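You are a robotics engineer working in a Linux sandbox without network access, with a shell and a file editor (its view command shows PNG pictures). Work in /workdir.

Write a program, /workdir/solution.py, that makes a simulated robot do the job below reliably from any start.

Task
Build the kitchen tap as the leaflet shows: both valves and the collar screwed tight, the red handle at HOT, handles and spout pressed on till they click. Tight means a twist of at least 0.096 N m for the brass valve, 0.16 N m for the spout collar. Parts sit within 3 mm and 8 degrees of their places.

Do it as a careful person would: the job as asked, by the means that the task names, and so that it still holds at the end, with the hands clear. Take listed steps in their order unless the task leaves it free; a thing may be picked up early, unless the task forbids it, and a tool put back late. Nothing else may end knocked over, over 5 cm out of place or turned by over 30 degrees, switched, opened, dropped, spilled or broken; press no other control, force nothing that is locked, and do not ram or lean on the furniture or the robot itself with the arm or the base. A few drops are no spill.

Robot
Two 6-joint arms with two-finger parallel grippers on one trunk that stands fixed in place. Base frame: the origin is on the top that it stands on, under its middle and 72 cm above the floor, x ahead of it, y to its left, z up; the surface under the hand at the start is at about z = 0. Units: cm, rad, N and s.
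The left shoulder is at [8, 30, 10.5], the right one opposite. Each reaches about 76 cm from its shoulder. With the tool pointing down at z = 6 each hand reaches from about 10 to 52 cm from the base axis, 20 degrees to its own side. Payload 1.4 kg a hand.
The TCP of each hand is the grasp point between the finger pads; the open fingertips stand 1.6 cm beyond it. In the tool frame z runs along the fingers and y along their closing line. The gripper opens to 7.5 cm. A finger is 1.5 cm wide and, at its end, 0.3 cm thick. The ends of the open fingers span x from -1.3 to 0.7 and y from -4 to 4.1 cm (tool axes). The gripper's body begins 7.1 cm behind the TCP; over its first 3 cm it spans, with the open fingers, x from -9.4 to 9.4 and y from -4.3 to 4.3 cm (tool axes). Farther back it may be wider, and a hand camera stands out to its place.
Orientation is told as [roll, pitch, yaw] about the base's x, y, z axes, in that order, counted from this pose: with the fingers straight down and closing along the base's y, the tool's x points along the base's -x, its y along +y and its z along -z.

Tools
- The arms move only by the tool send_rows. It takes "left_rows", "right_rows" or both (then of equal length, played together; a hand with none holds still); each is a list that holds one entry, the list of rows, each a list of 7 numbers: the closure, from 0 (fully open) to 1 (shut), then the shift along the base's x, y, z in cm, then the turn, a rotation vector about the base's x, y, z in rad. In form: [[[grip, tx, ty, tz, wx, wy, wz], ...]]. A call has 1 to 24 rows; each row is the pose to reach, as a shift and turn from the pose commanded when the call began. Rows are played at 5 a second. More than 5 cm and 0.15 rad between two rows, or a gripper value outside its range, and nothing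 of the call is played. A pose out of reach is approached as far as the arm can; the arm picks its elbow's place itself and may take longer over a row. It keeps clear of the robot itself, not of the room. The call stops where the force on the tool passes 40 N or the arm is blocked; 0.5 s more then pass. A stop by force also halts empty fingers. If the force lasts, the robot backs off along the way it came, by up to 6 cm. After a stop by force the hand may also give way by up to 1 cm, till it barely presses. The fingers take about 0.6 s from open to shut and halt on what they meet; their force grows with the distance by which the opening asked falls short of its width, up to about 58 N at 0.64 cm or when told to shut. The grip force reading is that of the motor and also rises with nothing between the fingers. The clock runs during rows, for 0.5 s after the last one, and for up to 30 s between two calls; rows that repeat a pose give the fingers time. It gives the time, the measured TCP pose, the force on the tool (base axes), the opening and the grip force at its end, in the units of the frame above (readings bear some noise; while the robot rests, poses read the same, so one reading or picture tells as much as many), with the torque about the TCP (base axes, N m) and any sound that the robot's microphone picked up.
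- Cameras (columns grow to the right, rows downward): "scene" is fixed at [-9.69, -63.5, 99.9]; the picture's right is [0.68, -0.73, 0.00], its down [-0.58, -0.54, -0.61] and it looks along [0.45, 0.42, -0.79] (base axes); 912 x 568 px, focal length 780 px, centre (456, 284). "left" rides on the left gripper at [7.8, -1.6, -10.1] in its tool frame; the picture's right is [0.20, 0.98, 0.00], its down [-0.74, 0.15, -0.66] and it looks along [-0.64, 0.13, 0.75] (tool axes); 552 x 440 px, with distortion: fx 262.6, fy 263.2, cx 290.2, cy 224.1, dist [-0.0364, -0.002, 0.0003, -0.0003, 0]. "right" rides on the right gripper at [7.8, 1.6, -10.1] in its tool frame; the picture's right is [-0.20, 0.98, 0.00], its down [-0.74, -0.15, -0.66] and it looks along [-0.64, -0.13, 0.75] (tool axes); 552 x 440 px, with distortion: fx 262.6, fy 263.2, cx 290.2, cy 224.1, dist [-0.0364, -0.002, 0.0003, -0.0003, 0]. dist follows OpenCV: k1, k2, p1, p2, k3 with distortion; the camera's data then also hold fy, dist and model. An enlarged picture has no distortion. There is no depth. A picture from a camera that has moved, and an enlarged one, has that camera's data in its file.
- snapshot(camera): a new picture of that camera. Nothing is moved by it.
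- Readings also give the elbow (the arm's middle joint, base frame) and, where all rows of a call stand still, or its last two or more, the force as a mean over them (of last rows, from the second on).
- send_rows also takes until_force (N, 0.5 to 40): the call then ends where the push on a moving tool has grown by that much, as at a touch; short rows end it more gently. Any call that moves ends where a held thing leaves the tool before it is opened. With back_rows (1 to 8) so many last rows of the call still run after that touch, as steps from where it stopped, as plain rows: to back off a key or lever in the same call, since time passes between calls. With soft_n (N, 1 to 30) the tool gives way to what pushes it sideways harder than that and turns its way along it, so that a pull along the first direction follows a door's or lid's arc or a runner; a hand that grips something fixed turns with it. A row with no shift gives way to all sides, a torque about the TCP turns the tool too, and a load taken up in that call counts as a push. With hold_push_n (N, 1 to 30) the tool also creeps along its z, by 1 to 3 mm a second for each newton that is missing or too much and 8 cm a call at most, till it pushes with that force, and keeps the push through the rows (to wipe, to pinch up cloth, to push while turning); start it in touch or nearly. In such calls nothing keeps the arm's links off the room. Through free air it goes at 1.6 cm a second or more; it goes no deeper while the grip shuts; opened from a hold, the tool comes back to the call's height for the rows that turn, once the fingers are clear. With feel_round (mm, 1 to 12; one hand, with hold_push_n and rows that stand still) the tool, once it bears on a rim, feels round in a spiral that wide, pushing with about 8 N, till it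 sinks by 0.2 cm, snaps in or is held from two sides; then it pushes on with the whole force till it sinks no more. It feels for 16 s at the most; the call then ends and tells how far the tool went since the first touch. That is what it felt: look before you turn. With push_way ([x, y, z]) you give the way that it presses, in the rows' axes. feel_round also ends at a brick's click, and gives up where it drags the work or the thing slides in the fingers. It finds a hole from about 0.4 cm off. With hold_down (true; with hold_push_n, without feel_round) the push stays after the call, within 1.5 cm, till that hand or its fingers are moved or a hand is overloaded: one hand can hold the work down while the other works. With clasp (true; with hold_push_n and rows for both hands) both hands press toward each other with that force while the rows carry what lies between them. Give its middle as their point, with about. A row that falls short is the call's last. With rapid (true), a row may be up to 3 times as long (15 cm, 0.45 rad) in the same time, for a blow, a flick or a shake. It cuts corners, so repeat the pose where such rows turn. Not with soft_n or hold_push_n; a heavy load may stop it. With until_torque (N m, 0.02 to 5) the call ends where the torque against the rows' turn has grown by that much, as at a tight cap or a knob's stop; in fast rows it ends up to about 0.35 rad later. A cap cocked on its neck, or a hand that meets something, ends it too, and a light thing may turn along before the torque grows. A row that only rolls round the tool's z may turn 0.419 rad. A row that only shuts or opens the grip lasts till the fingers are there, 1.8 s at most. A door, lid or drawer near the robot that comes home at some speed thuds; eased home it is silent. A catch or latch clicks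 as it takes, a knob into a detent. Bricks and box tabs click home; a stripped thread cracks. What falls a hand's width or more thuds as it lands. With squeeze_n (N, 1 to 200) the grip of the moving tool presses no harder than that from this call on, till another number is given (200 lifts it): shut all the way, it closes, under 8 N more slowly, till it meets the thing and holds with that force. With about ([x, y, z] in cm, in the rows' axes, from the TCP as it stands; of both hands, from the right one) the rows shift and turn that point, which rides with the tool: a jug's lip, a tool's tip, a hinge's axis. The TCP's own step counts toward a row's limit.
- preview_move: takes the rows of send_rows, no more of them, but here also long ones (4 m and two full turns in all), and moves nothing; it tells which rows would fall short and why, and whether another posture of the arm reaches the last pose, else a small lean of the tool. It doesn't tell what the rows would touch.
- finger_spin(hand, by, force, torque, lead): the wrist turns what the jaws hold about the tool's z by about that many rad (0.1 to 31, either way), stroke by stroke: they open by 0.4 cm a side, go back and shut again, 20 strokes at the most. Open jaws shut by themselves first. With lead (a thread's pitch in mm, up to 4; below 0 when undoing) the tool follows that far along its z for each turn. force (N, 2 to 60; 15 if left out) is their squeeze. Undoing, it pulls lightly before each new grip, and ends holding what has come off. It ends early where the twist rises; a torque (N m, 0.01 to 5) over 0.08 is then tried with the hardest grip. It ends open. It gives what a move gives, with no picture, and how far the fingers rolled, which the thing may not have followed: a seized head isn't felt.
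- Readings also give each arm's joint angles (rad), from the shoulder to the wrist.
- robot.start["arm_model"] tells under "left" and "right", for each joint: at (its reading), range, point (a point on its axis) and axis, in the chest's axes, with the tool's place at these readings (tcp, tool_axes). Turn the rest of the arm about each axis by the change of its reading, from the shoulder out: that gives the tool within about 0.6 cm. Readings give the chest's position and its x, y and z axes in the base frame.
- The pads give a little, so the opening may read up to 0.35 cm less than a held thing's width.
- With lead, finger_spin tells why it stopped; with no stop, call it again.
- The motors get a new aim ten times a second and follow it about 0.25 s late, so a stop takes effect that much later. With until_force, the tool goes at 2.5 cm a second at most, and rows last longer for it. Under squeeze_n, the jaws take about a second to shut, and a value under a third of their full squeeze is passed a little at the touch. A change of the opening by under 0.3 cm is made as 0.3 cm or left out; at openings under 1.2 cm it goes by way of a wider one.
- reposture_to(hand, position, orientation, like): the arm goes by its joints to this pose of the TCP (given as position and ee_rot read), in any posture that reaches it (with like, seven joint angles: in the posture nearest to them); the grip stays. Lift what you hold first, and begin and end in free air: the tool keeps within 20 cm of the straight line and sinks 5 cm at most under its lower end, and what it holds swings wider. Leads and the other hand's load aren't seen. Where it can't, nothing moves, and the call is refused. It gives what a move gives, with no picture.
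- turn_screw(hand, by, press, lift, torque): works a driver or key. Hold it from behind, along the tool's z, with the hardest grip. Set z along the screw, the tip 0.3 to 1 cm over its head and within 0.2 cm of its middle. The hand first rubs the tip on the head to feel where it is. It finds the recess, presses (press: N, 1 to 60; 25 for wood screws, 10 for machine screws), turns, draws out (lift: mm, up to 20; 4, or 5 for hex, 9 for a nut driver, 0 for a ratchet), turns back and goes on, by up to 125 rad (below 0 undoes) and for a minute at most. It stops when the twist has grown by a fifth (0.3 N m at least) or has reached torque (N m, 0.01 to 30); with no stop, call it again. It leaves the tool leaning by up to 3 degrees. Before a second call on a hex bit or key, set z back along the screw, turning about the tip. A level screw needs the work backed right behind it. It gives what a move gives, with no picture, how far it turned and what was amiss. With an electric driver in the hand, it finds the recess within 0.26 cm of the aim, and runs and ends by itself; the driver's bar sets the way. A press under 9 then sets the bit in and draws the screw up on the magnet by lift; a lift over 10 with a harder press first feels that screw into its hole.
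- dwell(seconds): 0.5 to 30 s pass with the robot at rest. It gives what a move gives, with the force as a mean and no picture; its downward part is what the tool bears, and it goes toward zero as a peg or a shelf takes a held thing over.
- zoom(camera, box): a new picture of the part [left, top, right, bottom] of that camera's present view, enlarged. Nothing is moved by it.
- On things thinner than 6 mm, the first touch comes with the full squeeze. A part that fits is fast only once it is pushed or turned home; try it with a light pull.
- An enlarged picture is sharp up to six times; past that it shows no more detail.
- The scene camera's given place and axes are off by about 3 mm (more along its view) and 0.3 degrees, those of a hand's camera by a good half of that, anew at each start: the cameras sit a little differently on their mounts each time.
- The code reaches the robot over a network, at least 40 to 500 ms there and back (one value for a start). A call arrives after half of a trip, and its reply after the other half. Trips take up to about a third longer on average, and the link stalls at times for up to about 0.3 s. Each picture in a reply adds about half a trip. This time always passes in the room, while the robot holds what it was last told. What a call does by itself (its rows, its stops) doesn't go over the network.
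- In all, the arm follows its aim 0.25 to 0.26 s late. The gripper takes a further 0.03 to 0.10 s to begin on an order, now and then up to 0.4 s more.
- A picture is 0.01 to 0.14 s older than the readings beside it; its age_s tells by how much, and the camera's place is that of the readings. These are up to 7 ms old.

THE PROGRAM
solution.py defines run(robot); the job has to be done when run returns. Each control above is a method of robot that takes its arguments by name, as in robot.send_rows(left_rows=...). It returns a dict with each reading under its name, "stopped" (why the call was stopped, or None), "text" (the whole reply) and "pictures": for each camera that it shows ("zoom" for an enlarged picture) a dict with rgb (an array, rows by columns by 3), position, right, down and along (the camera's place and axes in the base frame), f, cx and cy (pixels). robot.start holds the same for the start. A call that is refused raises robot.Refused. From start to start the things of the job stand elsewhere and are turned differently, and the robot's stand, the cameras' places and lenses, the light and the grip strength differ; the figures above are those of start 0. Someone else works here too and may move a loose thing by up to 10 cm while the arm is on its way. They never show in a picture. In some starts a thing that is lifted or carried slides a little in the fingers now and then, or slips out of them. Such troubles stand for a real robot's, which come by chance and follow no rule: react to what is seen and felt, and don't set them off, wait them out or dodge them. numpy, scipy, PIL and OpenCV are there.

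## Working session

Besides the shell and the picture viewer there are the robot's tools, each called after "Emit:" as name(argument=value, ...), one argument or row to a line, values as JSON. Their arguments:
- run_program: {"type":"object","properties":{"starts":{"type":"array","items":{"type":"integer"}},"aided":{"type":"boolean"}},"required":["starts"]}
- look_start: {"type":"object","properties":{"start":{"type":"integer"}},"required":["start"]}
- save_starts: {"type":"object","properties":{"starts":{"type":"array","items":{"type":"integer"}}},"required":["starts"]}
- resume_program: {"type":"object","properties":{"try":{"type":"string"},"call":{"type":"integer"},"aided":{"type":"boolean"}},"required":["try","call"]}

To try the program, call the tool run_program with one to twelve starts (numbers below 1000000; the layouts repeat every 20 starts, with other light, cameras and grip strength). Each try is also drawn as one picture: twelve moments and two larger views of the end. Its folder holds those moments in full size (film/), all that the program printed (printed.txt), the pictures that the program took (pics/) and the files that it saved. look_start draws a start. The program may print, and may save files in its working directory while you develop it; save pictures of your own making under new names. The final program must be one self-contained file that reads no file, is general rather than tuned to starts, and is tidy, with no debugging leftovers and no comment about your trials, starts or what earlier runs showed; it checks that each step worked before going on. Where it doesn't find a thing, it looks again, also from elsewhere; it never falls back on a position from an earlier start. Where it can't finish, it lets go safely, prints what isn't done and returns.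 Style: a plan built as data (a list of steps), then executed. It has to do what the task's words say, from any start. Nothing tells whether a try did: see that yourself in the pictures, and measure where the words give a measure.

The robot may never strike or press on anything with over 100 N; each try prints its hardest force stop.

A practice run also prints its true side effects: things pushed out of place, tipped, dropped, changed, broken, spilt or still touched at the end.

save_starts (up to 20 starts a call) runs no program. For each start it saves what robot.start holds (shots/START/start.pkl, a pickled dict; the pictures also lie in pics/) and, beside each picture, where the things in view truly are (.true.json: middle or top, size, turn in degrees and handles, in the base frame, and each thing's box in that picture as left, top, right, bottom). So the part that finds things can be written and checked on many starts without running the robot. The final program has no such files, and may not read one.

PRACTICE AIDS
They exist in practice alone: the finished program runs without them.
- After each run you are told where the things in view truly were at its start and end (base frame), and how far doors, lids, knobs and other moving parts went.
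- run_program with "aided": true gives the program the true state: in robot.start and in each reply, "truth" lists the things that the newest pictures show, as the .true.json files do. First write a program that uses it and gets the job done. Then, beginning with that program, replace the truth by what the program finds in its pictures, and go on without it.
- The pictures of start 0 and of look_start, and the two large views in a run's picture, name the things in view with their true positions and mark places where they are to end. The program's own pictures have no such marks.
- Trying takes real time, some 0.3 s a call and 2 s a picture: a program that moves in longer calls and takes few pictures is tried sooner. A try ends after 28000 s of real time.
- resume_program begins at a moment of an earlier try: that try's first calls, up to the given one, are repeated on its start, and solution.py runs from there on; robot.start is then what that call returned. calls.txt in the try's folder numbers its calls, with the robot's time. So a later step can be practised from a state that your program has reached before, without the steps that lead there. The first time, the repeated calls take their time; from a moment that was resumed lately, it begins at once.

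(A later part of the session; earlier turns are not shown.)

```bash
cd /workdir; cat src/60_job.py
```

```text
# ---------------------------------------------------------------- building

def grasp_on(part, yaw, tilt):
    """The hand's pose for holding a standing part from above, as near this heading as its flats allow."""
    yaw += wrap(yaw_of(part.pose) + 30 * DEG - yaw, part.how.period)
    axes = tool_axes(yaw, tilt)
    tips = rot(yaw * UP) @ (0.5 * np.sin(tilt), 0, part.how.height - part.how.depth + 0.7 * np.sin(tilt))
    return frame(axes, part.pose[:3, 3] + tips - TIP * axes[:, 2])


def spout_grasp(height, heading, tilt):
    """The hand's pose, in the spout's frame, for holding it by its stem from the side."""
    axes = tool_axes(heading * DEG, tilt * DEG)
    return frame(axes, height * UP - (TIP - 0.9) * axes[:, 2])


def bend_grasp(tilt):
    """The hand's pose, in the spout's frame, for holding it near the top of its bend."""
    axes = tool_axes(0, tilt * DEG)
    return frame(axes, SPOUT_BEND[15] + axes @ (0.5, 0, -0.2))


class Job(Bench):
    """The skills that the plan is made of."""

    # -- choosing a grasp

    def best_grasp(self, hand, part, lift, tilt, width):
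        """The least strain with which the part can be held where it stands and higher up, and that grasp."""
        bearing = hand.arm.bearing(part.pose[:3, 3])
        best = np.inf, None
        for aside in sorted(range(-75, 76, 15), key=abs):
            grasp = grasp_on(part, bearing + aside * DEG, tilt)
            cost = abs(wrap(yaw_of(grasp) - bearing)) / (90 * DEG)
            if cost < best[0]:
                cost += self.strain(hand, [grasp, raised(grasp, lift)], width, part)
                best = min(best, (cost, grasp), key=lambda option: option[0])
        return best

    def plan_carry(self, part, socket):
        """The hand, its grasp in the part's frame, and the part's turn at the socket."""
        how, options = part.how, []
        if part.kind == "spout":  # held across its bend, it can only go in swivelled to one side
            for hand, side in product(self.hands, (1, -1)):
                grasp, yaw = spout_grasp(6.7, -80 * side, 76), 65 * side * DEG
                poses = [part.pose @ grasp, self.seat(socket, how.let_go, yaw) @ grasp]
                options.append((self.strain(hand, poses, how.width + 1.4, part), hand, grasp, yaw))
        else:
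            for hand in self.hands:
                for tilt in np.arange(12, 50, 4) * DEG:
                    cost, pick = self.best_grasp(hand, part, how.depth + 1.5, tilt, how.width + 2.2)
                    there = Part(part.kind, self.seat(socket, how.let_go))
                    more, place = self.best_grasp(hand, there, how.mouth + 2 - how.let_go, tilt, how.width + 1.4)
                    grasp = inv(part.pose) @ pick
                    yaw = yaw_of(inv(self.tap) @ place @ inv(grasp))
                    options.append((cost + more + tilt / (15 * DEG), hand, grasp, yaw))
                    if cost + more < 0.4:
                        break
        return min(options, key=lambda option: option[0])[1:]

    # -- taking and putting

    def take(self, hand, part, grasp):
        how = part.how
        self.park(self.other(hand))
        self.travel(hand, backed(part.pose @ grasp, how.depth + 2.8), how.width + 2.2)
        self.locate(hand, part, 3 * DEG, 1.3)
        hand.settle(backed(part.pose @ grasp, how.depth + 0.9), FINGERTIPS, 0.25, 0.5)
        self.locate(hand, part)
        hand.nudge(backed(part.pose @ grasp, 0.7), 0.3)
        for _ in range(2):
            self.locate(hand, part)
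            hand.settle(part.pose @ grasp, FINGERTIPS, 0.08, 0.1)
        hand.part, hand.hold, hand.error_at_source = part, inv(hand.pose) @ part.pose, (hand.twist, hand.shift)
        hand.grip(how.squeeze)
        if hand.width > how.width + 0.35:
            raise Trouble(f"the fingers have caught the {part.kind} amiss")
        self.check_hold(hand)
        hand.nudge(raised(hand.pose, 3.0))
        self.check_hold(hand)

    def line_up(self, hand, goal):
        """Brings the held part to a pose over its socket."""
        for attempt in range(7):
            self.cross_check(hand)
            miss = goal[:3, 3] - hand.load[:3, 3]
            if norm(miss[:2]) < 0.08 + 0.02 * attempt and abs(miss[2]) < 0.6 and lean_of(hand.load) < 1.8 * DEG:
                return
            keep_height = max(0, -miss[2]) * (norm(miss[:2]) > 0.5)
            hand.settle(raised(goal, keep_height) @ inv(hand.hold), hand.hold[:3, 3], 0.06, 0.55)
        if norm(miss[:2]) > 0.3:
            raise Trouble(f"the {hand.part.kind} does not line up with its socket")

    def lower(self, hand, goal):
        """Lets the held part down to the goal. Gives how far above it the part came to a stop."""
        free, radius = hand.lag[2], 0.0
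        for _ in range(40):
            miss = goal[:3, 3] - hand.load[:3, 3]
            if miss[2] > -0.08:
                break
            if hand.lag[2] > free - 1.1:
                aside = np.clip(0.7 * miss[:2], -0.1, 0.1) * (radius == 0)
                hand.nudge(shifted(hand.pose, (*aside, max(miss[2] - 0.08, -0.4))), 0.12)
            elif radius < (0.7 if -miss[2] > hand.part.how.slack else 0.3 * (not hand.part.how.driven)):
                radius = max(0.25, radius + 0.12)  # it may stand on a rim
                hand.circle(radius)
            else:
                break
        return -miss[2]

    def drive(self, hand, goal):
        """Pushes the held part on into its tight socket."""
        for force in range(8, 33, 3):
            above = hand.load[2, 3] - goal[2, 3]
            if above < 0 or not hand.push(raised(goal, above) @ inv(hand.hold), force):
                break

    def release(self, hand):
        """Opens the fingers round a part that rests."""
        hand.relax()
        hand.spread(hand.part.how.width + 1.4)
        hand.part = hand.hold = None

    def withdraw(self, hand, part):
        if part.kind == "spout":
            hand.nudge(backed(hand.pose, 4.0), 1.0)
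            away = backed(hand.pose, 3.0)
            hand.glide(turned(away, 25 * DEG * away[:3, 1], carry(away, FINGERTIPS)), pace=1.0)
        else:
            hand.nudge(backed(hand.pose, part.how.depth + 1.8), 1.0)

    def put(self, part, socket):
        """Takes a loose part and sets it into a socket."""
        how = part.how
        hand, grasp, yaw = self.plan_carry(part, socket)
        self.take(hand, part, grasp)
        above, rest = self.seat(socket, how.mouth + 0.8, yaw), self.seat(socket, how.let_go, yaw)
        self.travel(hand, raised(above, 2.0) @ inv(hand.hold))
        self.watch(self.other(hand), above[:3, 3], part.watch_from)
        for attempt in range(4):
            self.line_up(hand, above)
            if self.lower(hand, rest) < how.slack and (attempt > 1 or self.sits_true(hand, rest)):
                break
            hand.relax()
            hand.nudge(raised(hand.pose, above[2, 3] + 0.4 - hand.load[2, 3]), 0.3)
        else:
            raise Trouble(f"the {part.kind} does not enter its socket")
        if how.driven:
            self.drive(hand, self.seat(socket, how.driven, yaw))
        part.pose, part.socket = self.seat(socket, hand.load[2, 3], yaw_of(inv(self.tap) @ hand.load)), socket
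        self.release(hand)
        if part.kind != "limiter" and self.follow(hand, part) + how.home > how.let_go + how.slack + 0.1:
            raise Trouble(f"the {part.kind} stands too high in its socket")
        self.withdraw(hand, part)

    def sits_true(self, hand, rest):
        """Whether both cameras see the held part down in the middle of its socket."""
        self.cross_check(hand)
        miss = hand.load[:3, 3] - rest[:3, 3]
        return norm(miss[:2]) < 0.25 and miss[2] < hand.part.how.slack + 0.1 and lean_of(hand.load) < 5 * DEG

    def approach(self, hand, part, pose, width):
        """Brings a hand to a part in its socket and looks how that stands."""
        self.park(self.other(hand))
        self.travel(hand, pose, width)
        self.get_bearings(hand)
        return self.follow(hand, part)

    # -- screwing

    def screw(self, part, pitch, twist):
        """Turns the part home stroke by stroke, and then on till the wrist feels this twist (N m)."""
        hand, tilt, width = self.nearest_hand(part.middle), 15 * DEG, part.how.width + 1.7
        bearing = hand.arm.bearing(part.middle)
        self.approach(hand, part, backed(grasp_on(part, bearing, tilt), part.how.depth + 1.8), width)
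        hand.settle(backed(grasp_on(part, bearing, tilt), part.how.depth + 0.6), FINGERTIPS, 0.2, 0.5)
        hand.settle(backed(grasp_on(part, bearing, tilt), 0.5), FINGERTIPS, 0.2, 0.3)
        jams = 0
        for stroke in range(30):
            if stroke % 3 == 0:
                self.follow(hand, part)
            first = grasp_on(part, bearing + 52 * DEG, tilt)
            back = wrap(yaw_of(first) - bearing) - wrap(yaw_of(hand.pose) - bearing)
            hand.play([hand.aim_for(turned(first, -a * UP, part.middle)) for a in np.linspace(back, 0, 17)[1:]])
            hand.settle(first, FINGERTIPS, 0.15, 0.15)
            hand.grip(part.how.squeeze)
            if hand.width < part.how.width - 0.5:
                raise Trouble(f"the {part.kind} is not between the fingers")
            axis = carry(hand.aim @ inv(hand.pose), part.middle)
            rows = [screwed(hand.aim, a, axis, pitch) for a in np.arange(1, 17) * 7.5 * DEG]
            before = yaw_of(hand.pose)
            stopped = "torque" in (hand.send(rows, until_torque=0.15) or "")
            tight = stopped and part.pose[2, 3] < part.how.home + 0.35 and self.tighten(hand, axis, twist)
            felt = hand.torque[2]
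            angle = wrap(before - yaw_of(hand.pose))
            part.pose = screwed(part.pose, angle, part.middle, pitch)
            hand.spread(width)
            if stopped:
                hand.relax()
                self.get_bearings(hand, MEDIUM, 1.5 * DEG, 0.3)
                if self.follow(hand, part) < 0.2 and tight:
                    print(f"{part.kind} at {part.socket}: tightened with {felt:.2f} N m")
                    self.withdraw(hand, part)
                    return
                jams += 1
                if jams > 4:
                    break
        raise Trouble(f"the {part.kind} does not screw home")

    @staticmethod
    def tighten(hand, axis, twist):
        """Turns on by degrees. Friction blurs the torque reading, so the wrist's give has to bear it out."""
        hand.grip(200)
        for _ in range(32):
            hand.play([turned(hand.aim, -1.0 * DEG * UP, axis)])
            by_give = -hand.lag[3] * Arm.STIFFNESS[-1] / 100
            if by_give > twist + (0.2 if hand.torque[2] > twist else 0.5):
                return True
        return False

    # -- pressing

    def press(self, part, point, dip, clicks):
        """Presses the part home with a point (tool x) of the shut fingertips, which dip so far into it."""
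        hand, how, point = self.nearest_hand(part.middle), part.how, np.array([point, 0, TIP])
        axes = tool_axes(hand.arm.bearing(part.middle), 20 * DEG)

        def over(height):
            return frame(axes, part.pose[:3, 3] + (how.height + height) * UP - axes @ point)

        self.approach(hand, part, over(2.5), 0)
        for most in (28, 33, 38):
            hand.settle(over(0.8), point, 0.15, 0.3)
            way = self.follow(hand, part)
            hand.settle(over(0.5), point, 0.08, 0.3)
            hand.nudge(over(0.1 - dip), 0.2)
            base = over(-0.5 * way - dip)
            for force in range(8, most + 1, 5):
                if self.clicked or not hand.push(base, force):
                    break
                if dip and force == 23:
                    hand.circle(0.8)  # rocking it by its bore frees a part that is cocked
            hand.glide(base, pace=1.0)
            hand.glide(over(2.5 - 0.5 * way), pace=0.8)
            self.get_bearings(hand, MEDIUM, 1.5 * DEG, 0.3)
            if self.follow(hand, part, max(way, 0)) < 0.2 and (self.clicked or not clicks):
                return
        raise Trouble(f"the {part.kind} does not press home")

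    @property
    def clicked(self):
        return any(hand.clicked for hand in self.hands)

    def swivel_and_press(self, part):
        """Turns the spout to the front while it is still loose, and presses it in there."""
        how, front = part.how, self.seat(part.socket, min(part.pose[2, 3], part.how.let_go))
        places = [raised(pose, height) for pose in (part.pose, front) for height in (0, 3)]
        hand, grasp = min(product(self.hands, map(bend_grasp, (52, 56, 60))),
                          key=lambda o: self.strain(o[0], [place @ o[1] for place in places], OPEN, part))
        watcher = self.other(hand)
        self.watch(hand, front[:3, 3] + 3 * UP, part.watch_from)
        self.watch(watcher, carry(front, (-8, 0, 3)), 20, yaw_of(front) - np.sign(watcher.arm.base[1]) * 35 * DEG)
        self.follow_spout(part, self.hands, 3 * DEG)
        if not self.clicked:
            self.travel(hand, raised(part.pose @ grasp, 4.0), 6.0)
            hand.settle(part.pose @ grasp, FINGERTIPS, 0.3, 0.3)
            hand.part, hand.hold = part, inv(hand.pose) @ part.pose
            hand.grip(how.squeeze)
            if not hand.holding:
                raise Trouble("the spout is not between the fingers")
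            yaws = np.linspace(yaw_of(inv(self.tap) @ part.pose), 0, 20)
            way = [self.seat(part.socket, front[2, 3], yaw) @ inv(hand.hold) for yaw in yaws]
            for poses in (way[:1], way[1:]):
                hand.play([hand.aim_for(pose) for pose in poses], 0.4)
            self.press_held(hand, part)
            self.release(hand)
            hand.nudge(hand.within_reach(raised(hand.pose, 4.0)), 1.0)
            part.pose = self.seat(part.socket, how.home if self.clicked else part.pose[2, 3])
            self.follow_spout(part, [watcher], 1 * DEG if self.clicked else 3 * DEG)
        if part.pose[2, 3] > how.home + 0.3 or not self.clicked:
            raise Trouble("the spout does not click home")
        if abs(yaw_of(inv(self.tap) @ part.pose)) > 8 * DEG:
            raise Trouble("the spout does not point to the front")

    def press_held(self, hand, part):
        """Presses the held spout towards its foot, harder and harder, and keeps it upright and to the front."""
        force, tries = 0, 0
        while not self.clicked and force < 32:
            part.pose = self.seat(part.socket, part.how.home + 0.25)
            self.follow_spout(part, [self.other(hand)], 1.5 * DEG)
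            hand.correct(part.pose @ inv(hand.load))
            miss, tries = abs(yaw_of(inv(self.tap) @ part.pose)), tries + 1
            more = 3.5 * (miss < 1.0 * DEG and lean_of(part.pose) < 2.5 * DEG or tries > 3)
            if more and miss > 4 * DEG:
                raise Trouble("the spout does not swivel to the front")
            part.pose = self.seat(part.socket, part.pose[2, 3])
            aim = hand.aim_for(between(hand.pose, part.pose @ inv(hand.hold), 0.8))
            if not hand.bear(hand.arm.pushing(aim, more * unit(part.pose[:3, 3] - hand.pose[:3, 3]))):
                break
            force, tries = force + more, tries * (not more)

    # -- parts that only drop into place

    def check_seated(self, part):
        if part.pose[2, 3] > part.how.home + 0.25:
            self.press(part, 0.55, 0.0, False)

    def peek(self, part):
        """Whether the limiter lies in the middle socket, whose bore it then turns far redder than its rim."""
        hand = self.nearest_hand(part.middle)
        bearing = hand.arm.bearing(part.middle)
        self.park(self.other(hand))
        place = self.seat(part.socket, 17)[:3, 3] + rot(bearing * UP) @ (4, 0, 0)
        self.travel(hand, hand.within_reach(frame(tool_axes(bearing, 12 * DEG), place)), OPEN)
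        self.get_bearings(hand, WIDE)
        mouth = self.seat(part.socket, NIPPLE)
        view = self.look(hand, hand.box_round(mouth[:3, 3], 4.0))
        return redness(view, mouth, (0.2, 0.4, 0.6, 0.8, 1.0)) > 1.5 * redness(view, mouth, (1.3, 1.38))

    def check_sunk(self, part):
        if not self.peek(part):
            raise Trouble("the limiter is not seen in its socket")

    # -- doing a step, and getting out of trouble

    def prepare(self):
        for hand in self.hands:
            hand.find_fingers()
            homeward = unit(np.r_[hand.arm.base - hand.pose[:2, 3], 0])
            hand.glide(hand.within_reach(shifted(hand.pose, 6 * homeward + 9 * UP)))

    def perform(self, step, kinds):
        """Does what is left to do of a step; kinds are those of the whole plan."""
        if any(hand.lost for hand in self.hands):
            self.find_tap()
        part = next((p for p in self.parts if (p.kind, p.socket) == (step.kind, step.socket)), None)
        if part is None:
            if all(p.socket or p.kind != step.kind for p in self.parts):
                self.search(kinds)
            loose = [p for p in self.parts if p.kind == step.kind and not p.socket]
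            if not loose:
                raise Trouble(f"no {step.kind} is found")
            part = min(loose, key=lambda p: norm(p.middle - self.seat(step.socket, 0)[:3, 3]))
            for hand in self.hands:
                hand.clicked = False
            self.put(part, step.socket)
        step.finish(self, part, *step.settings)
        part.pose, part.done = self.seat(step.socket, part.how.home, yaw_of(inv(self.tap) @ part.pose)), True

    def put_back(self, hand):
        """Sets the held part down where it was taken."""
        hand.nudge(raised(hand.pose, 3.5))
        hand.twist, hand.shift = hand.error_at_source
        self.travel(hand, raised(hand.part.pose, 3.0) @ inv(hand.hold))
        hand.settle(raised(hand.part.pose, 2.0) @ inv(hand.hold), hand.hold[:3, 3], 0.06, 0.4)
        self.lower(hand, hand.part.pose)

    def free_hands(self):
        """Empties both hands without dropping anything, and takes them out of the way."""
        for hand in self.hands:
            hand.relax()
        for hand in sorted(self.hands, key=lambda hand: hand.part is not None):
            if hand.holding and not hand.part.socket and norm((hand.load - hand.part.pose)[:3, 3]) > 0.8:
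                self.put_back(hand)
            if hand.part:
                self.release(hand)
            elif hand.width > 1.0:
                hand.spread(hand.width + 1.2)
            if self.clearance(hand.pose, hand.width) < 3.0:
                hand.nudge(backed(hand.pose, 5.0), 1.0)
            self.park(hand)

    def review(self, step, thorough):
        """Forgets where the step's part was (if thorough, all loose ones), and looks whether it is in its socket."""
        how = HANDLING[step.kind]
        known = [part for part in self.parts if part.socket and not part.done]
        self.parts = [part for part in self.parts if part.done or not (thorough or part.kind == step.kind)]
        self.find_tap()
        if step.kind == "limiter":
            part = Part(step.kind, self.seat(step.socket, how.home), step.socket)
            if self.peek(part):
                self.parts.append(part)
            return
        for part in known:
            hand = self.nearest_hand(part.middle)
            self.parts.append(part)
            self.watch(hand, part.pose[:3, 3] + 2 * UP, part.watch_from)
            pose = self.sight(hand, part, 2 * DEG, 0.5, max(0, part.pose[2, 3] - how.home))
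            if pose is None:
                self.parts.remove(part)
            elif pose[2, 3] > how.let_go + how.slack + 0.1:
                perched = raised(part.pose, pose[2, 3] - part.pose[2, 3])  # on the rim: it has to be put in anew
                part.pose, part.socket = levelled(pose, perched, part.shape.middle), None
```

```bash
cd /workdir; cat src/70_plan.py; cat runs/033_start114/printed.txt; ls runs/033_start114
```

```text
# ---------------------------------------------------------------- the plan

@dataclass(frozen=True)
class Step:
    """One part is put into its socket and then finished by a skill with its settings."""
    kind: str
    socket: str
    finish: object
    settings: tuple = ()

    def __str__(self):
        return f"{self.kind} at {self.socket}"


PLAN = [
    Step("valve", "COLD", Job.screw, (0.18, 0.35)),
    Step("valve", "HOT", Job.screw, (0.18, 0.35)),
    Step("shroud", "HOT", Job.check_seated),
    Step("shroud", "COLD", Job.check_seated),
    Step("red handle", "HOT", Job.press, (0.55, 0.0, True)),
    Step("blue handle", "COLD", Job.press, (0.55, 0.0, True)),
    Step("limiter", "middle", Job.check_sunk),
    Step("bush", "middle", Job.press, (0.05, 1.0, False)),
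    Step("collar", "middle", Job.screw, (0.15, 0.45)),
    Step("spout", "middle", Job.swivel_and_press),
]
ATTEMPTS = 6


def execute(job, plan, troubles):
    """Works through the plan. Gives the steps that are not done."""
    kinds = [step.kind for step in plan]
    for index, step in enumerate(plan):
        for attempt in range(ATTEMPTS):
            try:
                if attempt:
                    job.free_hands()
                    job.review(step, thorough=attempt % 2 == 0)
                job.perform(step, kinds)
                print(f"{step}: done")
                break
            except troubles as trouble:
                print(f"{step}: {trouble}")
        else:
            return plan[index:]
    return []


def clear_hands(job, troubles):
    """Lets go of whatever is held and parks the hands. Gives whether that worked."""
    for _ in range(ATTEMPTS):
        try:
            job.free_hands()
            return True
        except troubles as trouble:
            print(f"clearing the hands: {trouble}")
    return False


def run(robot):
    job, left = Job(robot), PLAN
    troubles = (Trouble, robot.Refused, np.linalg.LinAlgError, cv2.error)
    try:
        job.prepare()
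        left = execute(job, PLAN, troubles)
    except troubles as trouble:
        print(f"getting ready: {trouble}")
    if not clear_hands(job, troubles):
        left = left + ["clearing the hands"]
    print("Not done: " + "; ".join(map(str, left)) if left else "The tap is built.")
valve at COLD: tightened with 0.52 N m
valve at COLD: done
valve at HOT: tightened with 0.57 N m
valve at HOT: done
shroud at HOT: done
shroud at COLD: done
red handle at HOT: done
blue handle at COLD: done
limiter at middle: done
bush at middle: the bush is not seen in its socket
bush at middle: the bush is not seen in its socket
bush at middle: the bush is not seen in its socket
bush at middle: the bush is not seen in its socket
bush at middle: the bush is not seen in its socket
bush at middle: the bush is not seen in its socket
Not done: bush at middle; collar at middle; spout at middle
calls.txt
film
film.png
pics
printed.txt
solution.py
```

```bash
cd /workdir; cat src/50_bench.py; sed -n 1,200p src/20_shapes.py
```

```text
# ---------------------------------------------------------------- the parts

@dataclass(frozen=True)
class Handling:
    """What a kind of part looks like, how it is held, and the heights of its foot on the tap."""
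    colour: str  # None for bare metal and white
    period: float  # it looks the same after this turn
    width: float  # between the fingers
    height: float
    depth: float  # the fingertips reach this far past its top
    squeeze: float
    mouth: float  # here it meets the first thing on its way down
    let_go: float  # here it comes to rest
    home: float  # here it ends
    likeness: float = 0.4  # what fits its outline less than this is something else
    driven: float = None  # a tight part is pushed on to here before it is let go

    @property
    def slack(self):
        """If it stops this far short of its rest, it has still entered its socket."""
        return float(np.clip(0.3 * (self.mouth - self.let_go), 0.25, 0.5))


ROUND = 1 * DEG
HANDLING = {
    "valve": Handling("brass", 60 * DEG, HEX_FLATS, 5.4, 2.65, 25, BOSS, 8.15, 7.4),
    "shroud": Handling(None, ROUND, 4.0, 1.8, 1.2, 20, 11.2, BOSS - 0.1, BOSS),
    "red handle": Handling("red", ROUND, 4.1, 3.05, 2.05, 25, 12.8, 11.65, 11.45),
    "blue handle": Handling("blue", ROUND, 4.1, 3.05, 2.05, 25, 12.8, 11.65, 11.45),
    "limiter": Handling("orange", ROUND, 2.2, 1.2, 0.55, 15, NIPPLE, NIPPLE - 0.5, DECK, likeness=0.52),
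    "bush": Handling(None, ROUND, 2.3, 2.8, 1.1, 38, NIPPLE, NIPPLE - 0.3, 8.4, driven=9.7),
    "collar": Handling(None, ROUND, 3.8, 2.2, 1.4, 25, 11.2, 9.95, SHOULDER),
    "spout": Handling("pale brass", 360 * DEG, 2.0, 21.5, 1.9, 200, 11.6, 9.25, 8.6, likeness=0.33),
}
SPOUT_LYING = frame([[0, 0, 1], [1, 0, 0], [0, 1, 0]], (0, 0, BOARD + 2.2))  # on its cradles


@dataclass(eq=False)
class Part:
    kind: str
    pose: np.ndarray  # where it stands, or stood before it was taken
    socket: str = None  # where it has been put
    done: bool = False

    @property
    def shape(self):
        return SHAPES[self.kind]

    @property
    def how(self):
        return HANDLING[self.kind]

    @property
    def middle(self):
        return carry(self.pose, self.shape.middle)

    @property
    def watch_from(self):
        return 24 if self.kind == "spout" else 19


def ready_poses(kind):
    """The shape by which a kind of part is found, and the ways in which it may lie ready."""
    if kind == "spout":
        return SPOUT_FOOT, [upright(0, 0, 0, yaw * DEG) @ SPOUT_LYING for yaw in range(0, 360, 15)]
    return SHAPES[kind], [upright(0, 0, BOARD, yaw * DEG) for yaw in ((0, 20, 40) if kind == "valve" else (0,))]


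def fit_by_foot(view, guess, shift, others):
    """Fits the loose spout starting from its brass foot, as the glints on its tube can mislead."""
    foot, _ = fit([view], SPOUT_FOOT, guess, np.array([1, 1, 2]) * DEG, shift, others=others)
    pivot = carry(foot, SPOUT_FOOT.middle)
    guess = shifted(guess, pivot - carry(guess, SPOUT_FOOT.middle))
    return fit_pivoting([view], SHAPES["spout"], guess, pivot, np.array([2.5, 2.5, 4]) * DEG, np.full(3, 0.6), others)


def fit_standing(view, part, guess, lean, shift, others):
    """Fits a part that stands free near a guessed pose. Gives its pose and score, which is 0 if it isn't there."""
    step, count = {"valve": (20 * DEG, 1), "spout": (4 * DEG, 6)}.get(part.kind, (lean, 0))
    middle = carry(guess, part.shape.middle)
    starts = [turned(guess, k * step * UP, middle) for k in sorted(range(-count, count + 1), key=abs)]
    pose, score = fit([view], part.shape, guess, np.array([lean, lean, step]), shift, others=others, starts=starts)
    if part.kind == "spout" and not part.socket:
        by_foot, better = fit_by_foot(view, guess, shift, others)
        if better > score + 0.03:
            pose, score = by_foot, better
    twist = yaw_of(inv(guess) @ pose)
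    there = score > 0.38 and contrast(view, part.shape, pose, others) > 0.08
    return pose @ upright(0, 0, 0, wrap(twist, part.how.period) - twist), score * there


# ---------------------------------------------------------------- knowing what stands where

# distance from the arm's foot, bearing towards the other arm (degrees), height, tilt (degrees)
LOOKOUTS = [(22, 45, 22, 24), (18, 10, 18, 5), (18, 60, 18, 5), (36, 28, 24, 22), (18, -45, 18, 5), (32, 0, 22, 18)]
FAR_LOOKOUT = (22, 45, 22, 36)


class Bench:
    """Keeps track of the tap, the parts and the hands, and moves the hands among them."""

    def __init__(self, robot):
        self.hands = [Hand(robot, "left"), Hand(robot, "right")]
        self.tap = None
        self.parts = []

    def other(self, hand):
        return self.hands[hand is self.hands[0]]

    def nearest_hand(self, point):
        return min(self.hands, key=lambda hand: norm(point[:2] - hand.arm.base))

    def seat(self, socket, height, yaw=0.0):
        return self.tap @ upright(0, SOCKETS[socket], height, yaw)

    def assembly(self):
        """The shape of the tap as far as it is built."""
        shape = TAP
        for part in self.parts:
            if part.done and part.kind != "limiter":
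                shape = shape.joined(part.shape, inv(self.tap) @ part.pose)
        return shape

    def placed(self, parts):
        held = {hand.part: hand.load for hand in self.hands if hand.part}
        return [(part.shape, held.get(part, part.pose)) for part in parts]

    def things(self, but=None):
        """The shapes and poses of all that is known."""
        return [(TAP, self.tap)] * (self.tap is not None) + self.placed(p for p in self.parts if p is not but)

    # -- travelling

    def gap(self, points, but=None):
        """The least distance of the points from all that is known."""
        feet = [(ARM_FOOT, upright(*hand.arm.base, 0)) for hand in self.hands]
        gaps = [shape.gap(carry(inv(at), points)) for shape, at in self.things(but) + feet]
        return min(*gaps, points[:, 2].min() - BOARD + 1.0)

    def clearance(self, pose, width, but=None):
        return self.gap(carry(pose, gripper_points(width)), but)

    def strain(self, hand, poses, width, part):
        """How ill these poses suit a hand: near the ends of its joints, or near things other than the part."""
        return (40 * max(0, 0.1 - min(map(hand.margin, poses))) +
                3 * max(0, 1.5 - min(self.clearance(pose, width, part) for pose in poses)))

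    def route(self, hand, goal, points):
        """The lowest way up, across and down to the goal on which the points (tool frame) stay clear."""
        def room(poses):
            return min(self.gap(carry(pose, points), hand.part) for pose in poses)

        line = [between(hand.pose, goal, share) for share in np.linspace(0, 1, 13)]
        for top in np.arange(min(hand.pose[2, 3], goal[2, 3]), 42):
            across = [raised(pose, max(0, top - pose[2, 3])) for pose in line]
            if room(across[1:-1]) > 2.5 or top > 30:
                across = [hand.within_reach(pose) for pose in across]
                if room(across[1:-1]) > min(2.0, (44 - top) / 4):
                    up = [hand.within_reach(between(hand.pose, across[0], share)) for share in (0.33, 0.67)]
                    return up + across
        raise Trouble(f"there is no free way for the {hand.side} hand")

    def travel(self, hand, goal, width=None):
        points = gripper_points(max(hand.width, width or 0))
        if hand.part:
            points = np.vstack([points, carry(hand.hold, hand.part.shape.rims())])
        for _ in range(3):
            if hand.glide(*self.route(hand, goal, points), pace=3.0) or norm(hand.pose[:2, 3] - goal[:2, 3]) < 3:
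                hand.glide(goal, pace=1.5, width=width)
                return
        raise Trouble(f"the {hand.side} hand does not get to its goal")

    def park(self, hand):
        side = np.sign(hand.arm.base[1])
        goal = frame(tool_axes(side * 25 * DEG, 20 * DEG), (*hand.arm.base + (20, side * 9), 20))
        if norm(hand.pose[:3, 3] - goal[:3, 3]) > 4:
            self.travel(hand, goal, OPEN)

    def go_to_lookout(self, hand, distance, inward, height, tilt):
        """Takes the hand's camera to a place with a wide view, if there is room."""
        bearing = -np.sign(hand.arm.base[1]) * inward * DEG
        place = hand.arm.base + distance * np.array([np.cos(bearing), np.sin(bearing)])
        goal = hand.within_reach(frame(tool_axes(bearing, tilt * DEG), (*place, height)))
        room = self.clearance(goal, OPEN) > 2.5
        if room and norm(hand.pose[:3, 3] - goal[:3, 3]) > 3:
            self.travel(hand, goal, OPEN)
        return room

    # -- where the hands truly are

    def look(self, hand, box):
        view, other = hand.look(box), self.other(hand)
        view.strangers.append((other.pose, other.width))
        return view

    def anchor(self, hand, box, turn, shift, least=0.43):
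        """Finds out where the hand truly is, from the tap in its picture. Gives that view, or None."""
        view, shape = self.look(hand, box), self.assembly()
        others = self.placed(part for part in self.parts if not part.done)
        if len(view.outline(shape, self.tap, others)[0]) < 80:
            return None
        pose, score = fit([view], shape, self.tap, turn, shift, hand.pose[:3, 3], others)
        if score < 0.52:  # it may be farther off than was thought
            middle = carry(self.tap, shape.middle)
            sight = unit(middle - view.eye)
            starts = [shifted(turned(self.tap, roll * DEG * sight, middle), depth * sight)
                      for roll, depth in product((0, -4, 4, -8, 8), (0, -1.2, 1.2))]
            farther, better = fit([view], shape, self.tap, 4 * DEG, 1.0, hand.pose[:3, 3], others, starts)
            if better > score + 0.04:
                pose, score = farther, better
        if score < least:
            return None
        hand.correct(self.tap @ inv(pose), [view])
        return view

    def get_bearings(self, hand, box=MEDIUM, turn=2.5 * DEG, shift=0.5):
        """Like anchor, but it tries again with a wider look."""
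        view = self.anchor(hand, box, turn, shift)
        if not view and self.anchor(hand, WIDE, 4 * DEG, 0.8):
            view = self.anchor(hand, box, 1.5 * DEG, 0.3, least=0.36)
        hand.lost = not view
        if hand.lost:
            raise Trouble(f"the {hand.side} camera does not find the tap")
        return view

    def watch(self, watcher, point, distance=19, heading=None):
        """Brings a free hand's camera to look at a point on the tap from the side."""
        if heading is None:
            heading = watcher.arm.bearing(point) - np.sign(watcher.arm.base[1]) * 20 * DEG
        place = point + rot(heading * UP) @ (-distance, 0, 12)
        self.travel(watcher, watcher.within_reach(frame(tool_axes(heading, 34 * DEG), place)), OPEN)
        self.get_bearings(watcher, watcher.box_round(point, 15.0), 3 * DEG)

    # -- finding the tap and the parts

    def face_tap(self, hand):
        """Has the hand watch its own end of the tap."""
        ends = [self.seat(socket, BOSS + 3)[:3, 3] for socket in SOCKETS]
        self.watch(hand, min(ends, key=lambda end: norm(end[:2] - hand.arm.base)))

    def hunt_tap(self, hand):
        """Looks for the tap from one place after another."""
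        shape = self.assembly()
        for place in [FAR_LOOKOUT] + LOOKOUTS:
            if self.go_to_lookout(hand, *place):
                pose, score = max((spot_tap(self.look(hand, box), shape) for box in TILES), key=lambda found: found[1])
                if score > 0.48:
                    if self.tap is None:
                        self.tap = turned(pose, swing(pose[:3, 2], UP), hand.pose[:3, 3])
                        self.tap[2, 3] = 0.0
                    hand.correct(self.tap @ inv(pose))
                    return
        raise Trouble(f"the {hand.side} camera finds no tap body")

    def find_tap(self):
        """Finds the tap, the yardstick for both hands, and sets it where their readings agree best."""
        for hand in self.hands:
            if hand.lost:
                self.hunt_tap(hand)
            self.face_tap(hand)
        read = np.array([hand.read[:3, 3] for hand in self.hands]) * (1, 1, 0)
        true = np.array([hand.pose[:3, 3] for hand in self.hands]) * (1, 1, 0)
        change = turned(frame(place=(read - true).mean(0)), swing(true[0] - true[1], read[0] - read[1]), read.mean(0))
        self.tap = change @ self.tap
        for hand in self.hands:
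            hand.correct(change)
        for part in self.parts:
            part.pose = change @ part.pose

    def search(self, kinds):
        """Looks round from one place after another till there is a part for each of these kinds."""
        for place, hand in product(LOOKOUTS, self.hands):
            if not Counter(kinds) - Counter(part.kind for part in self.parts):
                break
            if self.go_to_lookout(hand, *place):
                self.scan(hand)

    def near_board(self, points):
        """Which points lie over the kit board, on which the tap stands, or close to it."""
        return (np.abs(carry(inv(self.tap), points)[..., :2] - BOARD_MIDDLE) < BOARD_SIZE / 2 + 5).all(-1)

    def scan(self, hand):
        """Takes in the loose parts that this hand's camera sees on its side of the board."""
        def is_new(point):
            own, far = (norm(point[:2] - h.arm.base) for h in (hand, self.other(hand)))
            known = [carry(part.pose, ready_poses(part.kind)[0].middle) for part in self.parts]
            return own < far + 8 and self.near_board(point) and all(norm((point - other)[:2]) > 2.2 for other in known)

        wide = self.anchor(hand, WIDE, 3 * DEG, 0.6) or self.look(hand, WIDE)
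        others, hints, seen = self.things(), [], []
        for view, (kind, how) in product([self.look(hand, box) for box in TILES], HANDLING.items()):
            shape, rests = ready_poses(kind)
            poses = spot(view, shape, rests, how.colour, others, self.near_board)
            hints += [(kind, pose, carry(pose, shape.middle)) for pose in poses]
        for _, _, place in hints:
            if is_new(place) and all(norm(place - other) > 2.2 for other in seen):
                seen.append(place)
                guesses = [(kind, pose) for kind, pose, near in hints if norm(near - place) <= 2.2]
                part = self.identify(self.look(hand, hand.box_round(place, 5.0)), wide, place, guesses, others)
                if part and is_new(carry(part.pose, ready_poses(part.kind)[0].middle)):
                    self.parts.append(part)

    def identify(self, view, wide, place, guesses, others):
        """The part that best explains a close view of a place, or None."""
        options = [(0.0, None)]
        for kind, how in HANDLING.items():
            shape, rests = ready_poses(kind)
            height = carry(rests[0], shape.middle)[2]
            starts = [pose for name, pose in guesses if name == kind]
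            if kind != "spout":
                there = [shifted(rest, place - carry(rest, shape.middle)) for rest in rests]
                starts += [put_on_level(view, shape, pose, height) for pose in there]
            colours = (how.colour, None) if how.colour == "blue" else (how.colour,)  # glare can wash the blue out
            if starts and any(has_colour(view, shape, starts[0], colour) for colour in colours):
                turn = np.array([2, 2, 20]) * DEG
                pose, score = fit([view], shape, starts[0], turn, 0.5, others=others, starts=starts)
                clear = contrast(view, shape, pose, others)
                merit = (score + clear - 0.5) * len(view.outline(shape, pose, others)[0]) ** 0.5
                pose = levelled(put_on_level(view, shape, pose, height), rests[0], shape.middle)
                if kind == "spout":
                    pose = self.spout_from_foot(wide, pose, others)
                if score > how.likeness and clear > 0.15 and pose is not None:
                    options.append((merit, Part(kind, pose)))
        return max(options, key=lambda option: option[0])[1]

    @staticmethod
    def spout_from_foot(view, foot, others):
        """The pose of the lying spout, whose bend may run to either side of its foot, or None."""
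        poses = [turned(foot @ upright(0, 0, 0, flip), yaw * DEG * UP, foot[:3, 3])
                 for flip in (0, np.pi) for yaw in range(-8, 9, 2)]
        glints, pose = max(((contrast(view, SPOUT_GLINTS, pose, others), pose) for pose in poses), key=lambda o: o[0])
        return pose if glints > 0.28 else None

    # -- measuring a part

    def sight(self, hand, part, lean, shift, drop=0.0):
        """The pose at which a standing part is seen, or None. It may have sunk by as much as drop."""
        view = self.look(hand, hand.box_round(part.middle, part.shape.size + 3 * max(0, shift - 0.3)))
        guesses = [raised(part.pose, -sunk) for sunk in np.linspace(0, drop, int(drop / 0.35) + 1)]
        pose, score = max((fit_standing(view, part, guess, lean, shift, self.things(part)) for guess in guesses),
                          key=lambda found: found[1])
        return pose if score else None

    def locate(self, hand, part, lean=1.5 * DEG, shift=0.3):
        """Finds a loose part anew. As it rests on the level, it also tells the hand's height and lean."""
        pose = self.sight(hand, part, lean, shift)
        if pose is None:
            raise Trouble(f"the {part.kind} is not where it was")
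        part.pose = levelled(pose, part.pose, part.shape.middle)
        hand.correct(part.pose @ inv(pose))

    def follow(self, hand, part, drop=0.0):
        """Finds how high a part stands in its socket and how it is turned. Gives its height over home."""
        pose = self.sight(hand, part, 1.0 * DEG, 0.25, drop)
        if pose is None:
            raise Trouble(f"the {part.kind} is not seen in its socket")
        seen = carry(pose, part.shape.middle) - part.shape.middle
        part.pose = self.seat(part.socket, seen[2], yaw_of(inv(self.tap) @ pose))
        hand.correct(frame(place=part.pose[:3, 3] - seen))
        return seen[2] - part.how.home

    def follow_spout(self, part, hands, lean):
        """Finds how the spout leans and is turned in its socket, where it has play."""
        middle = carry(part.pose, (-5, 0, 7))
        views = [self.get_bearings(hand, hand.box_round(middle, 18), 1 * DEG, 0.3) for hand in hands]
        pose, score = fit_pivoting(views, part.shape, part.pose, self.seat(part.socket, NIPPLE)[:3, 3],
                                   np.array([lean, lean, 6 * DEG]), np.array([0.1, 0.1, 0.3]), self.things(part))
        if score < 0.38:
            raise Trouble("the spout is not seen in its socket")
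        part.pose = pose

    def fit_hold(self, hand, views):
        """Measures how the part sits in the fingers, where it may have slid."""
        part = hand.part
        if not hand.holding:
            raise Trouble(f"the {part.kind} is not in the fingers")
        pivot, others = hand.pose[:3, 3], self.things(part)
        pose, score = fit(views, part.shape, hand.load, 1.5 * DEG, 0.2, pivot, others)
        starts = [turned(hand.load, a * DEG * hand.pose[:3, 1], pivot) for a in (0, -8, 8)]
        slid, better = fit(views, part.shape, hand.load, 6 * DEG, 0.5, pivot, others, starts)
        if better > score + 0.06:
            pose, score = slid, better
        if score < 0.3:
            raise Trouble(f"the {part.kind} sits amiss in the fingers")
        hand.hold = inv(hand.pose) @ pose

    def check_hold(self, hand):
        self.fit_hold(hand, [self.look(hand, WIDE if hand.part.kind == "spout" else CLOSE)])

    def cross_check(self, hand):
        """Measures the held part against the tap with both cameras; one alone misjudges its distance."""
        watcher, tall = self.other(hand), hand.part.kind == "spout"
        own = self.get_bearings(hand, WIDE if tall else MEDIUM, 2 * DEG, 0.4)
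        box = watcher.box_round(hand.load[:3, 3] + (6 if tall else -1) * UP, 20 if tall else 7.5)
        self.fit_hold(hand, [self.get_bearings(watcher, box, 0.3 * DEG, 0.2), own])


# ---------------------------------------------------------------- shapes of the kit
# Every shape stands on its origin with its axis along z. The tap body's origin lies on the bench
# under its middle socket, with y towards HOT and the labels on the -x side.

BOARD = 1.2  # top of the kit board
BOARD_MIDDLE, BOARD_SIZE = np.array([-4.0, 0.0]), np.array([26.5, 64.0])  # in the body's frame
SLAB, DECK, SHOULDER, BOSS, NIPPLE = 5.06, 7.2, 9.4, 9.6, 10.8  # heights on the tap body
SOCKETS = {"HOT": 8.5, "COLD": -8.5, "middle": 0.0}  # along the body's y
HEX_FLATS = 1.7
OPEN = 7.5  # widest opening of the fingers
TIP = 1.6  # the fingertips stand this far beyond the TCP


@dataclass
class Shape:
    """Edges to fit to pictures, and upright tubes (x, y, r in, r out, z0, z1) that block sight."""
    edges: list
    solids: list
    middle: tuple
    size: float = 5.0  # a picture of it should show this much to either side

    def joined(self, other, pose):
        """This shape with another one standing on it."""
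        def moved(edge):
            def points(eye, step):
                at, ways = edge(carry(inv(pose), eye), step)
                return carry(pose, at), ways @ pose[:3, :3].T
            return points
        x0, y0, z = pose[:3, 3]
        solids = [(x + x0, y + y0, inner, outer, z0 + z, z1 + z) for x, y, inner, outer, z0, z1 in other.solids]
        return Shape(self.edges + [moved(edge) for edge in other.edges], self.solids + solids, self.middle)

    def rims(self):
        """Points round both ends of all tubes."""
        return np.array([(x + outer * np.cos(a), y + outer * np.sin(a), z) for x, y, _, outer, *ends in self.solids
                         for z in ends for a in np.arange(8) * np.pi / 4])

    def gap(self, points):
        """The least distance of the points (own frame) from the shape."""
        x, y, _, outer, z0, z1 = np.array(self.solids, float).T[:, :, None]
        aside = np.hypot(points[:, 0] - x, points[:, 1] - y) - outer
        beyond = np.maximum(z0 - points[:, 2], points[:, 2] - z1)
        return (np.hypot(aside.clip(0), beyond.clip(0)) + np.maximum(aside, beyond).clip(max=0)).min()


def circle(z, r, side="all", x=0.0, y=0.0):
    def points(eye, step):
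        angles = np.arange(0, 2 * np.pi, min(step / r, 0.3))
        out = np.c_[np.cos(angles), np.sin(angles), 0 * angles]
        at = np.array([x, y, z]) + r * out
        near = ((eye - at) * out).sum(1) > 0
        keep = {"all": near | True, "near": near, "far": ~near}[side]
        return at[keep], np.cross(UP, out)[keep]
    return points


def line(a, b, hidden_from=None):
    a, b = np.array(a, float), np.array(b, float)

    def points(eye, step):
        n = max(2, int(norm(b - a) / step))
        if hidden_from is not None and (eye - a) @ hidden_from > 0:
            n = 0
        shares = (np.arange(n) + 0.5) / max(n, 1)
        return a + shares[:, None] * (b - a), np.tile(unit(b - a), (n, 1))
    return points


def tube(path, r):
    """The two outlines of a round tube along a path."""
    path = np.array(path, float)
    run = np.r_[0, np.cumsum(norm(np.diff(path, axis=0), axis=1))]

    def along(s):
        return np.stack([np.interp(s, run, path[:, k]) for k in range(3)], 1)

    def points(eye, step):
        n = max(2, int(run[-1] / step))
        s = (np.arange(n) + 0.5) / n * run[-1]
        at, way = along(s), unit(along(s + 0.3) - along(s - 0.3))
        sight = eye - at
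        sight -= way * (sight * way).sum(1, keepdims=True)
        keep = norm(sight, axis=1) > 1.5 * r
        at, way, sight = at[keep], way[keep], sight[keep]
        front = (r / norm(sight, axis=1))[:, None]
        side = np.sqrt(1 - front ** 2) * np.cross(way, unit(sight))
        at = at + r * front * unit(sight)
        return np.vstack([at + r * side, at - r * side]), np.vstack([way, way])
    return points


def wall(r, z0, z1, y=0.0):
    return tube([(0, y, z0), (0, y, z1)], r)


def tap_shape():
    edges = [line((5.07, -12.5, 5.12), (5.07, 12.5, 5.12), hidden_from=(1, 0, 0)),
             circle(NIPPLE + 0.02, 1.255, "near"), circle(NIPPLE - 0.075, 1.16, "far"),
             circle(NIPPLE - 0.065, 1.485, "far"), circle(SHOULDER + 0.015, 1.2, "far"),
             wall(1.495, SHOULDER + 0.2, NIPPLE - 0.1), circle(SHOULDER + 0.02, 1.845, "near"),
             circle(SHOULDER - 0.02, 1.905, "far"), wall(1.895, DECK + 0.1, SHOULDER - 0.1)]
    solids = [(0, 0, 1.25, 1.85, DECK, SHOULDER), (0, 0, 1.33, 1.42, SHOULDER, NIPPLE)]
    solids += [(0, y, 0, 2.7, SLAB, DECK - 0.05) for y in np.linspace(-8.5, 8.5, 13)]
    solids += [(x, y, 0, 2.0, BOARD, SLAB - 0.1) for x in (-4, -0.5, 3) for y in np.linspace(-10.5, 10.5, 9)]
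    for s in (1, -1):
        y = s * SOCKETS["HOT"]
        corners = (-4.95, 6.525), (-3.455, 6.525), (-3.455, 10.52), (-4.95, 10.52)
        label = [(x, s * along, SLAB) for x, along in corners]
        edges += [line(a, b) for a, b in zip(label, label[1:] + label[:1])]
        edges += [circle(BOSS, 1.975, y=y), circle(BOSS, 1.105, y=y), circle(BOSS - 0.135, 1.0, y=y),
                  wall(1.995, DECK + 0.1, BOSS - 0.3, y=y), circle(DECK + 0.03, 0.74, y=s * 4.71),
                  line((-5.5, s * 12.475, SLAB - 0.02), (5, s * 12.475, SLAB - 0.02), hidden_from=(0, s, 0))]
        solids.append((0, y, 1.12, 1.96, DECK, BOSS))
    return Shape(edges, solids, (0, 0, 8))


def valve_shape():
    edges = [circle(2.4, 1.2), circle(2.2, 1.2, "near"), wall(0.395, 3.7, 5.4),
             circle(5.4, 0.395), circle(3.6, 0.395, "near")]
    corners = [(0.98 * np.cos(a), 0.98 * np.sin(a)) for a in np.arange(7) * np.pi / 3]
    for a, b in zip(corners, corners[1:]):
        edges += [line((*a, 3.6), (*b, 3.6)), line((*a, 2.4), (*b, 2.4)), line((*a, 2.4), (*a, 3.6))]
    solids = [(0, 0, 0, 0.9, 0, 2.2), (0, 0, 0, 1.2, 2.2, 2.4), (0, 0, 0, HEX_FLATS / 2, 2.4, 3.6),
              (0, 0, 0, 0.395, 3.6, 5.4)]
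    return Shape(edges, solids, (0, 0, 3.2))


def ring_shape(r, height, face_out, face_in, bore):
    edges = [circle(height, face_out), circle(0.02, r, "near"), wall(r, 0.1, height - 0.1),
             circle(height, face_in), circle(height - face_in + bore, bore)]
    return Shape(edges, [(0, 0, face_in, face_out - 0.02, 0, height)], (0, 0, height * 0.7))


def limiter_shape():
    edges = [circle(1.2, 1.005), circle(1.1, 1.1, "near"), circle(0.1, 1.1, "near"), wall(1.1, 0.1, 1.1)]
    return Shape(edges, [(0, 0, 0, 0.97, 0, 1.2)], (0, 0, 0.8))


def bush_shape():
    edges = [circle(2.8, 1.13), circle(2.8, 0.943, "near"), circle(2.77, 0.915, "far"),
             circle(0.07, 1.143, "near"), wall(1.143, 0.1, 2.7)]
    return Shape(edges, [(0, 0, 0.95, 1.09, 0, 2.8)], (0, 0, 2.0))


def handle_shape():
    edges = [circle(3.0, 1.8), circle(3.05, 1.09, "far"), circle(3.0, 1.1, "near"),
             circle(2.7, 1.95, "near"), wall(2.03, 0.5, 2.4)]
    return Shape(edges, [(0, 0, 0, 1.75, 0, 3.0), (0, 0, 0, 1.92, 0, 2.65)], (0, 0, 2.2))


SPOUT_BEND = [(6.5 * np.cos(a) - 6.5, 0, 14.0 + 6.5 * np.sin(a)) for a in np.linspace(0, np.pi, 37)]


def spout_foot_shape():
    edges = [wall(0.89, 0.2, 2.9), circle(0, 0.77), circle(3.0, 1.2, "near"), circle(3.4, 1.2, "near"),
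             wall(1.0, 3.5, 5.5)]
    edges += [circle(z, 0.9, "near") for z in (0.75, 0.95, 1.55, 1.75)]
    solids = [(0, 0, 0, 0.77, 0, 0.15), (0, 0, 0, 0.89, 0.15, 3.0), (0, 0, 0, 1.2, 3.0, 3.4), (0, 0, 0, 0.98, 3.4, 5.5)]
    return Shape(edges, solids, (0, 0, 1.5))


def spout_shape():
    foot = spout_foot_shape()
    edges = [tube([(0, 0, 5.5)] + SPOUT_BEND + [(-13, 0, 13.2)], 1.0), tube([(-13, 0, 13.0), (-13, 0, 11.8)], 1.11),
             circle(13.08, 1.11, "near", x=-13), circle(11.7, 1.11, "near", x=-13)]
    solids = [(0, 0, 0, 0.98, z, z + 2.9) for z in (5.4, 8.3, 11.2)]
    solids += [(x, 0, 0, 0.75, z - 0.6, z + 0.6) for x, _, z in SPOUT_BEND[2::2] + [(-13, 0, 12.6)]]
    return Shape(foot.edges + edges, foot.solids + solids, (0, 0, 5), 17.5)


def finger_shape(width):
    """The outline of the open fingers in the tool's frame, as the hand camera sees it."""
    edges = []
    for s in (1, -1):
        y = s * width / 2
        edges += [line((0.7, y + s * 0.26, 1.5), (0.7, y + s * 0.62, -0.9)),
                  line((0.7, y + s * 0.68, -1.3), (0.7, y + s * 1.51, -3.5)),
                  line((0.5, y, 1.6), (-0.4, y, 1.6)), line((-0.66, y, 1.4), (-2.34, y, -0.5))]
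    return Shape(edges, [], (0, 0, 0))


def gripper_points(width):
    """Points on the outside of the fingers, the gripper's body and its camera, in the tool's frame."""
    points = []
    for z in np.linspace(TIP, -5.3, 10):
        thickness = np.interp(z, (-5.3, -3.5, -1, TIP), (2.5, 1.5, 0.65, 0.3))
        back = np.interp(z, (-5.3, -3.3, -0.5, TIP), (-9.2, -5.0, -2.4, -0.6))
        sides = [s * (width / 2 + y) for y in (0, thickness) for s in (1, -1)]
        points += product(np.linspace(back, 0.7, 6), sides, [z])
    points += product(np.linspace(-9.4, 2.4, 9), np.linspace(-4.3, 4.3, 5), (-7.1, -9.5))
    points += product((-7.4, -4, -0.6), (-3, 0, 3), (-12, -15, -18))
    points += product((3.5, 6.5, 9.9), (-3.3, 0, 3.3), (-9.3, -12.7))
    return np.array(points)


TAP = tap_shape()
SPOUT_FOOT = spout_foot_shape()
SPOUT_GLINTS = Shape([tube(SPOUT_BEND[6:], r) for r in (0.15, 0.45, 0.75)], [], (-6.5, 0, 18))
```

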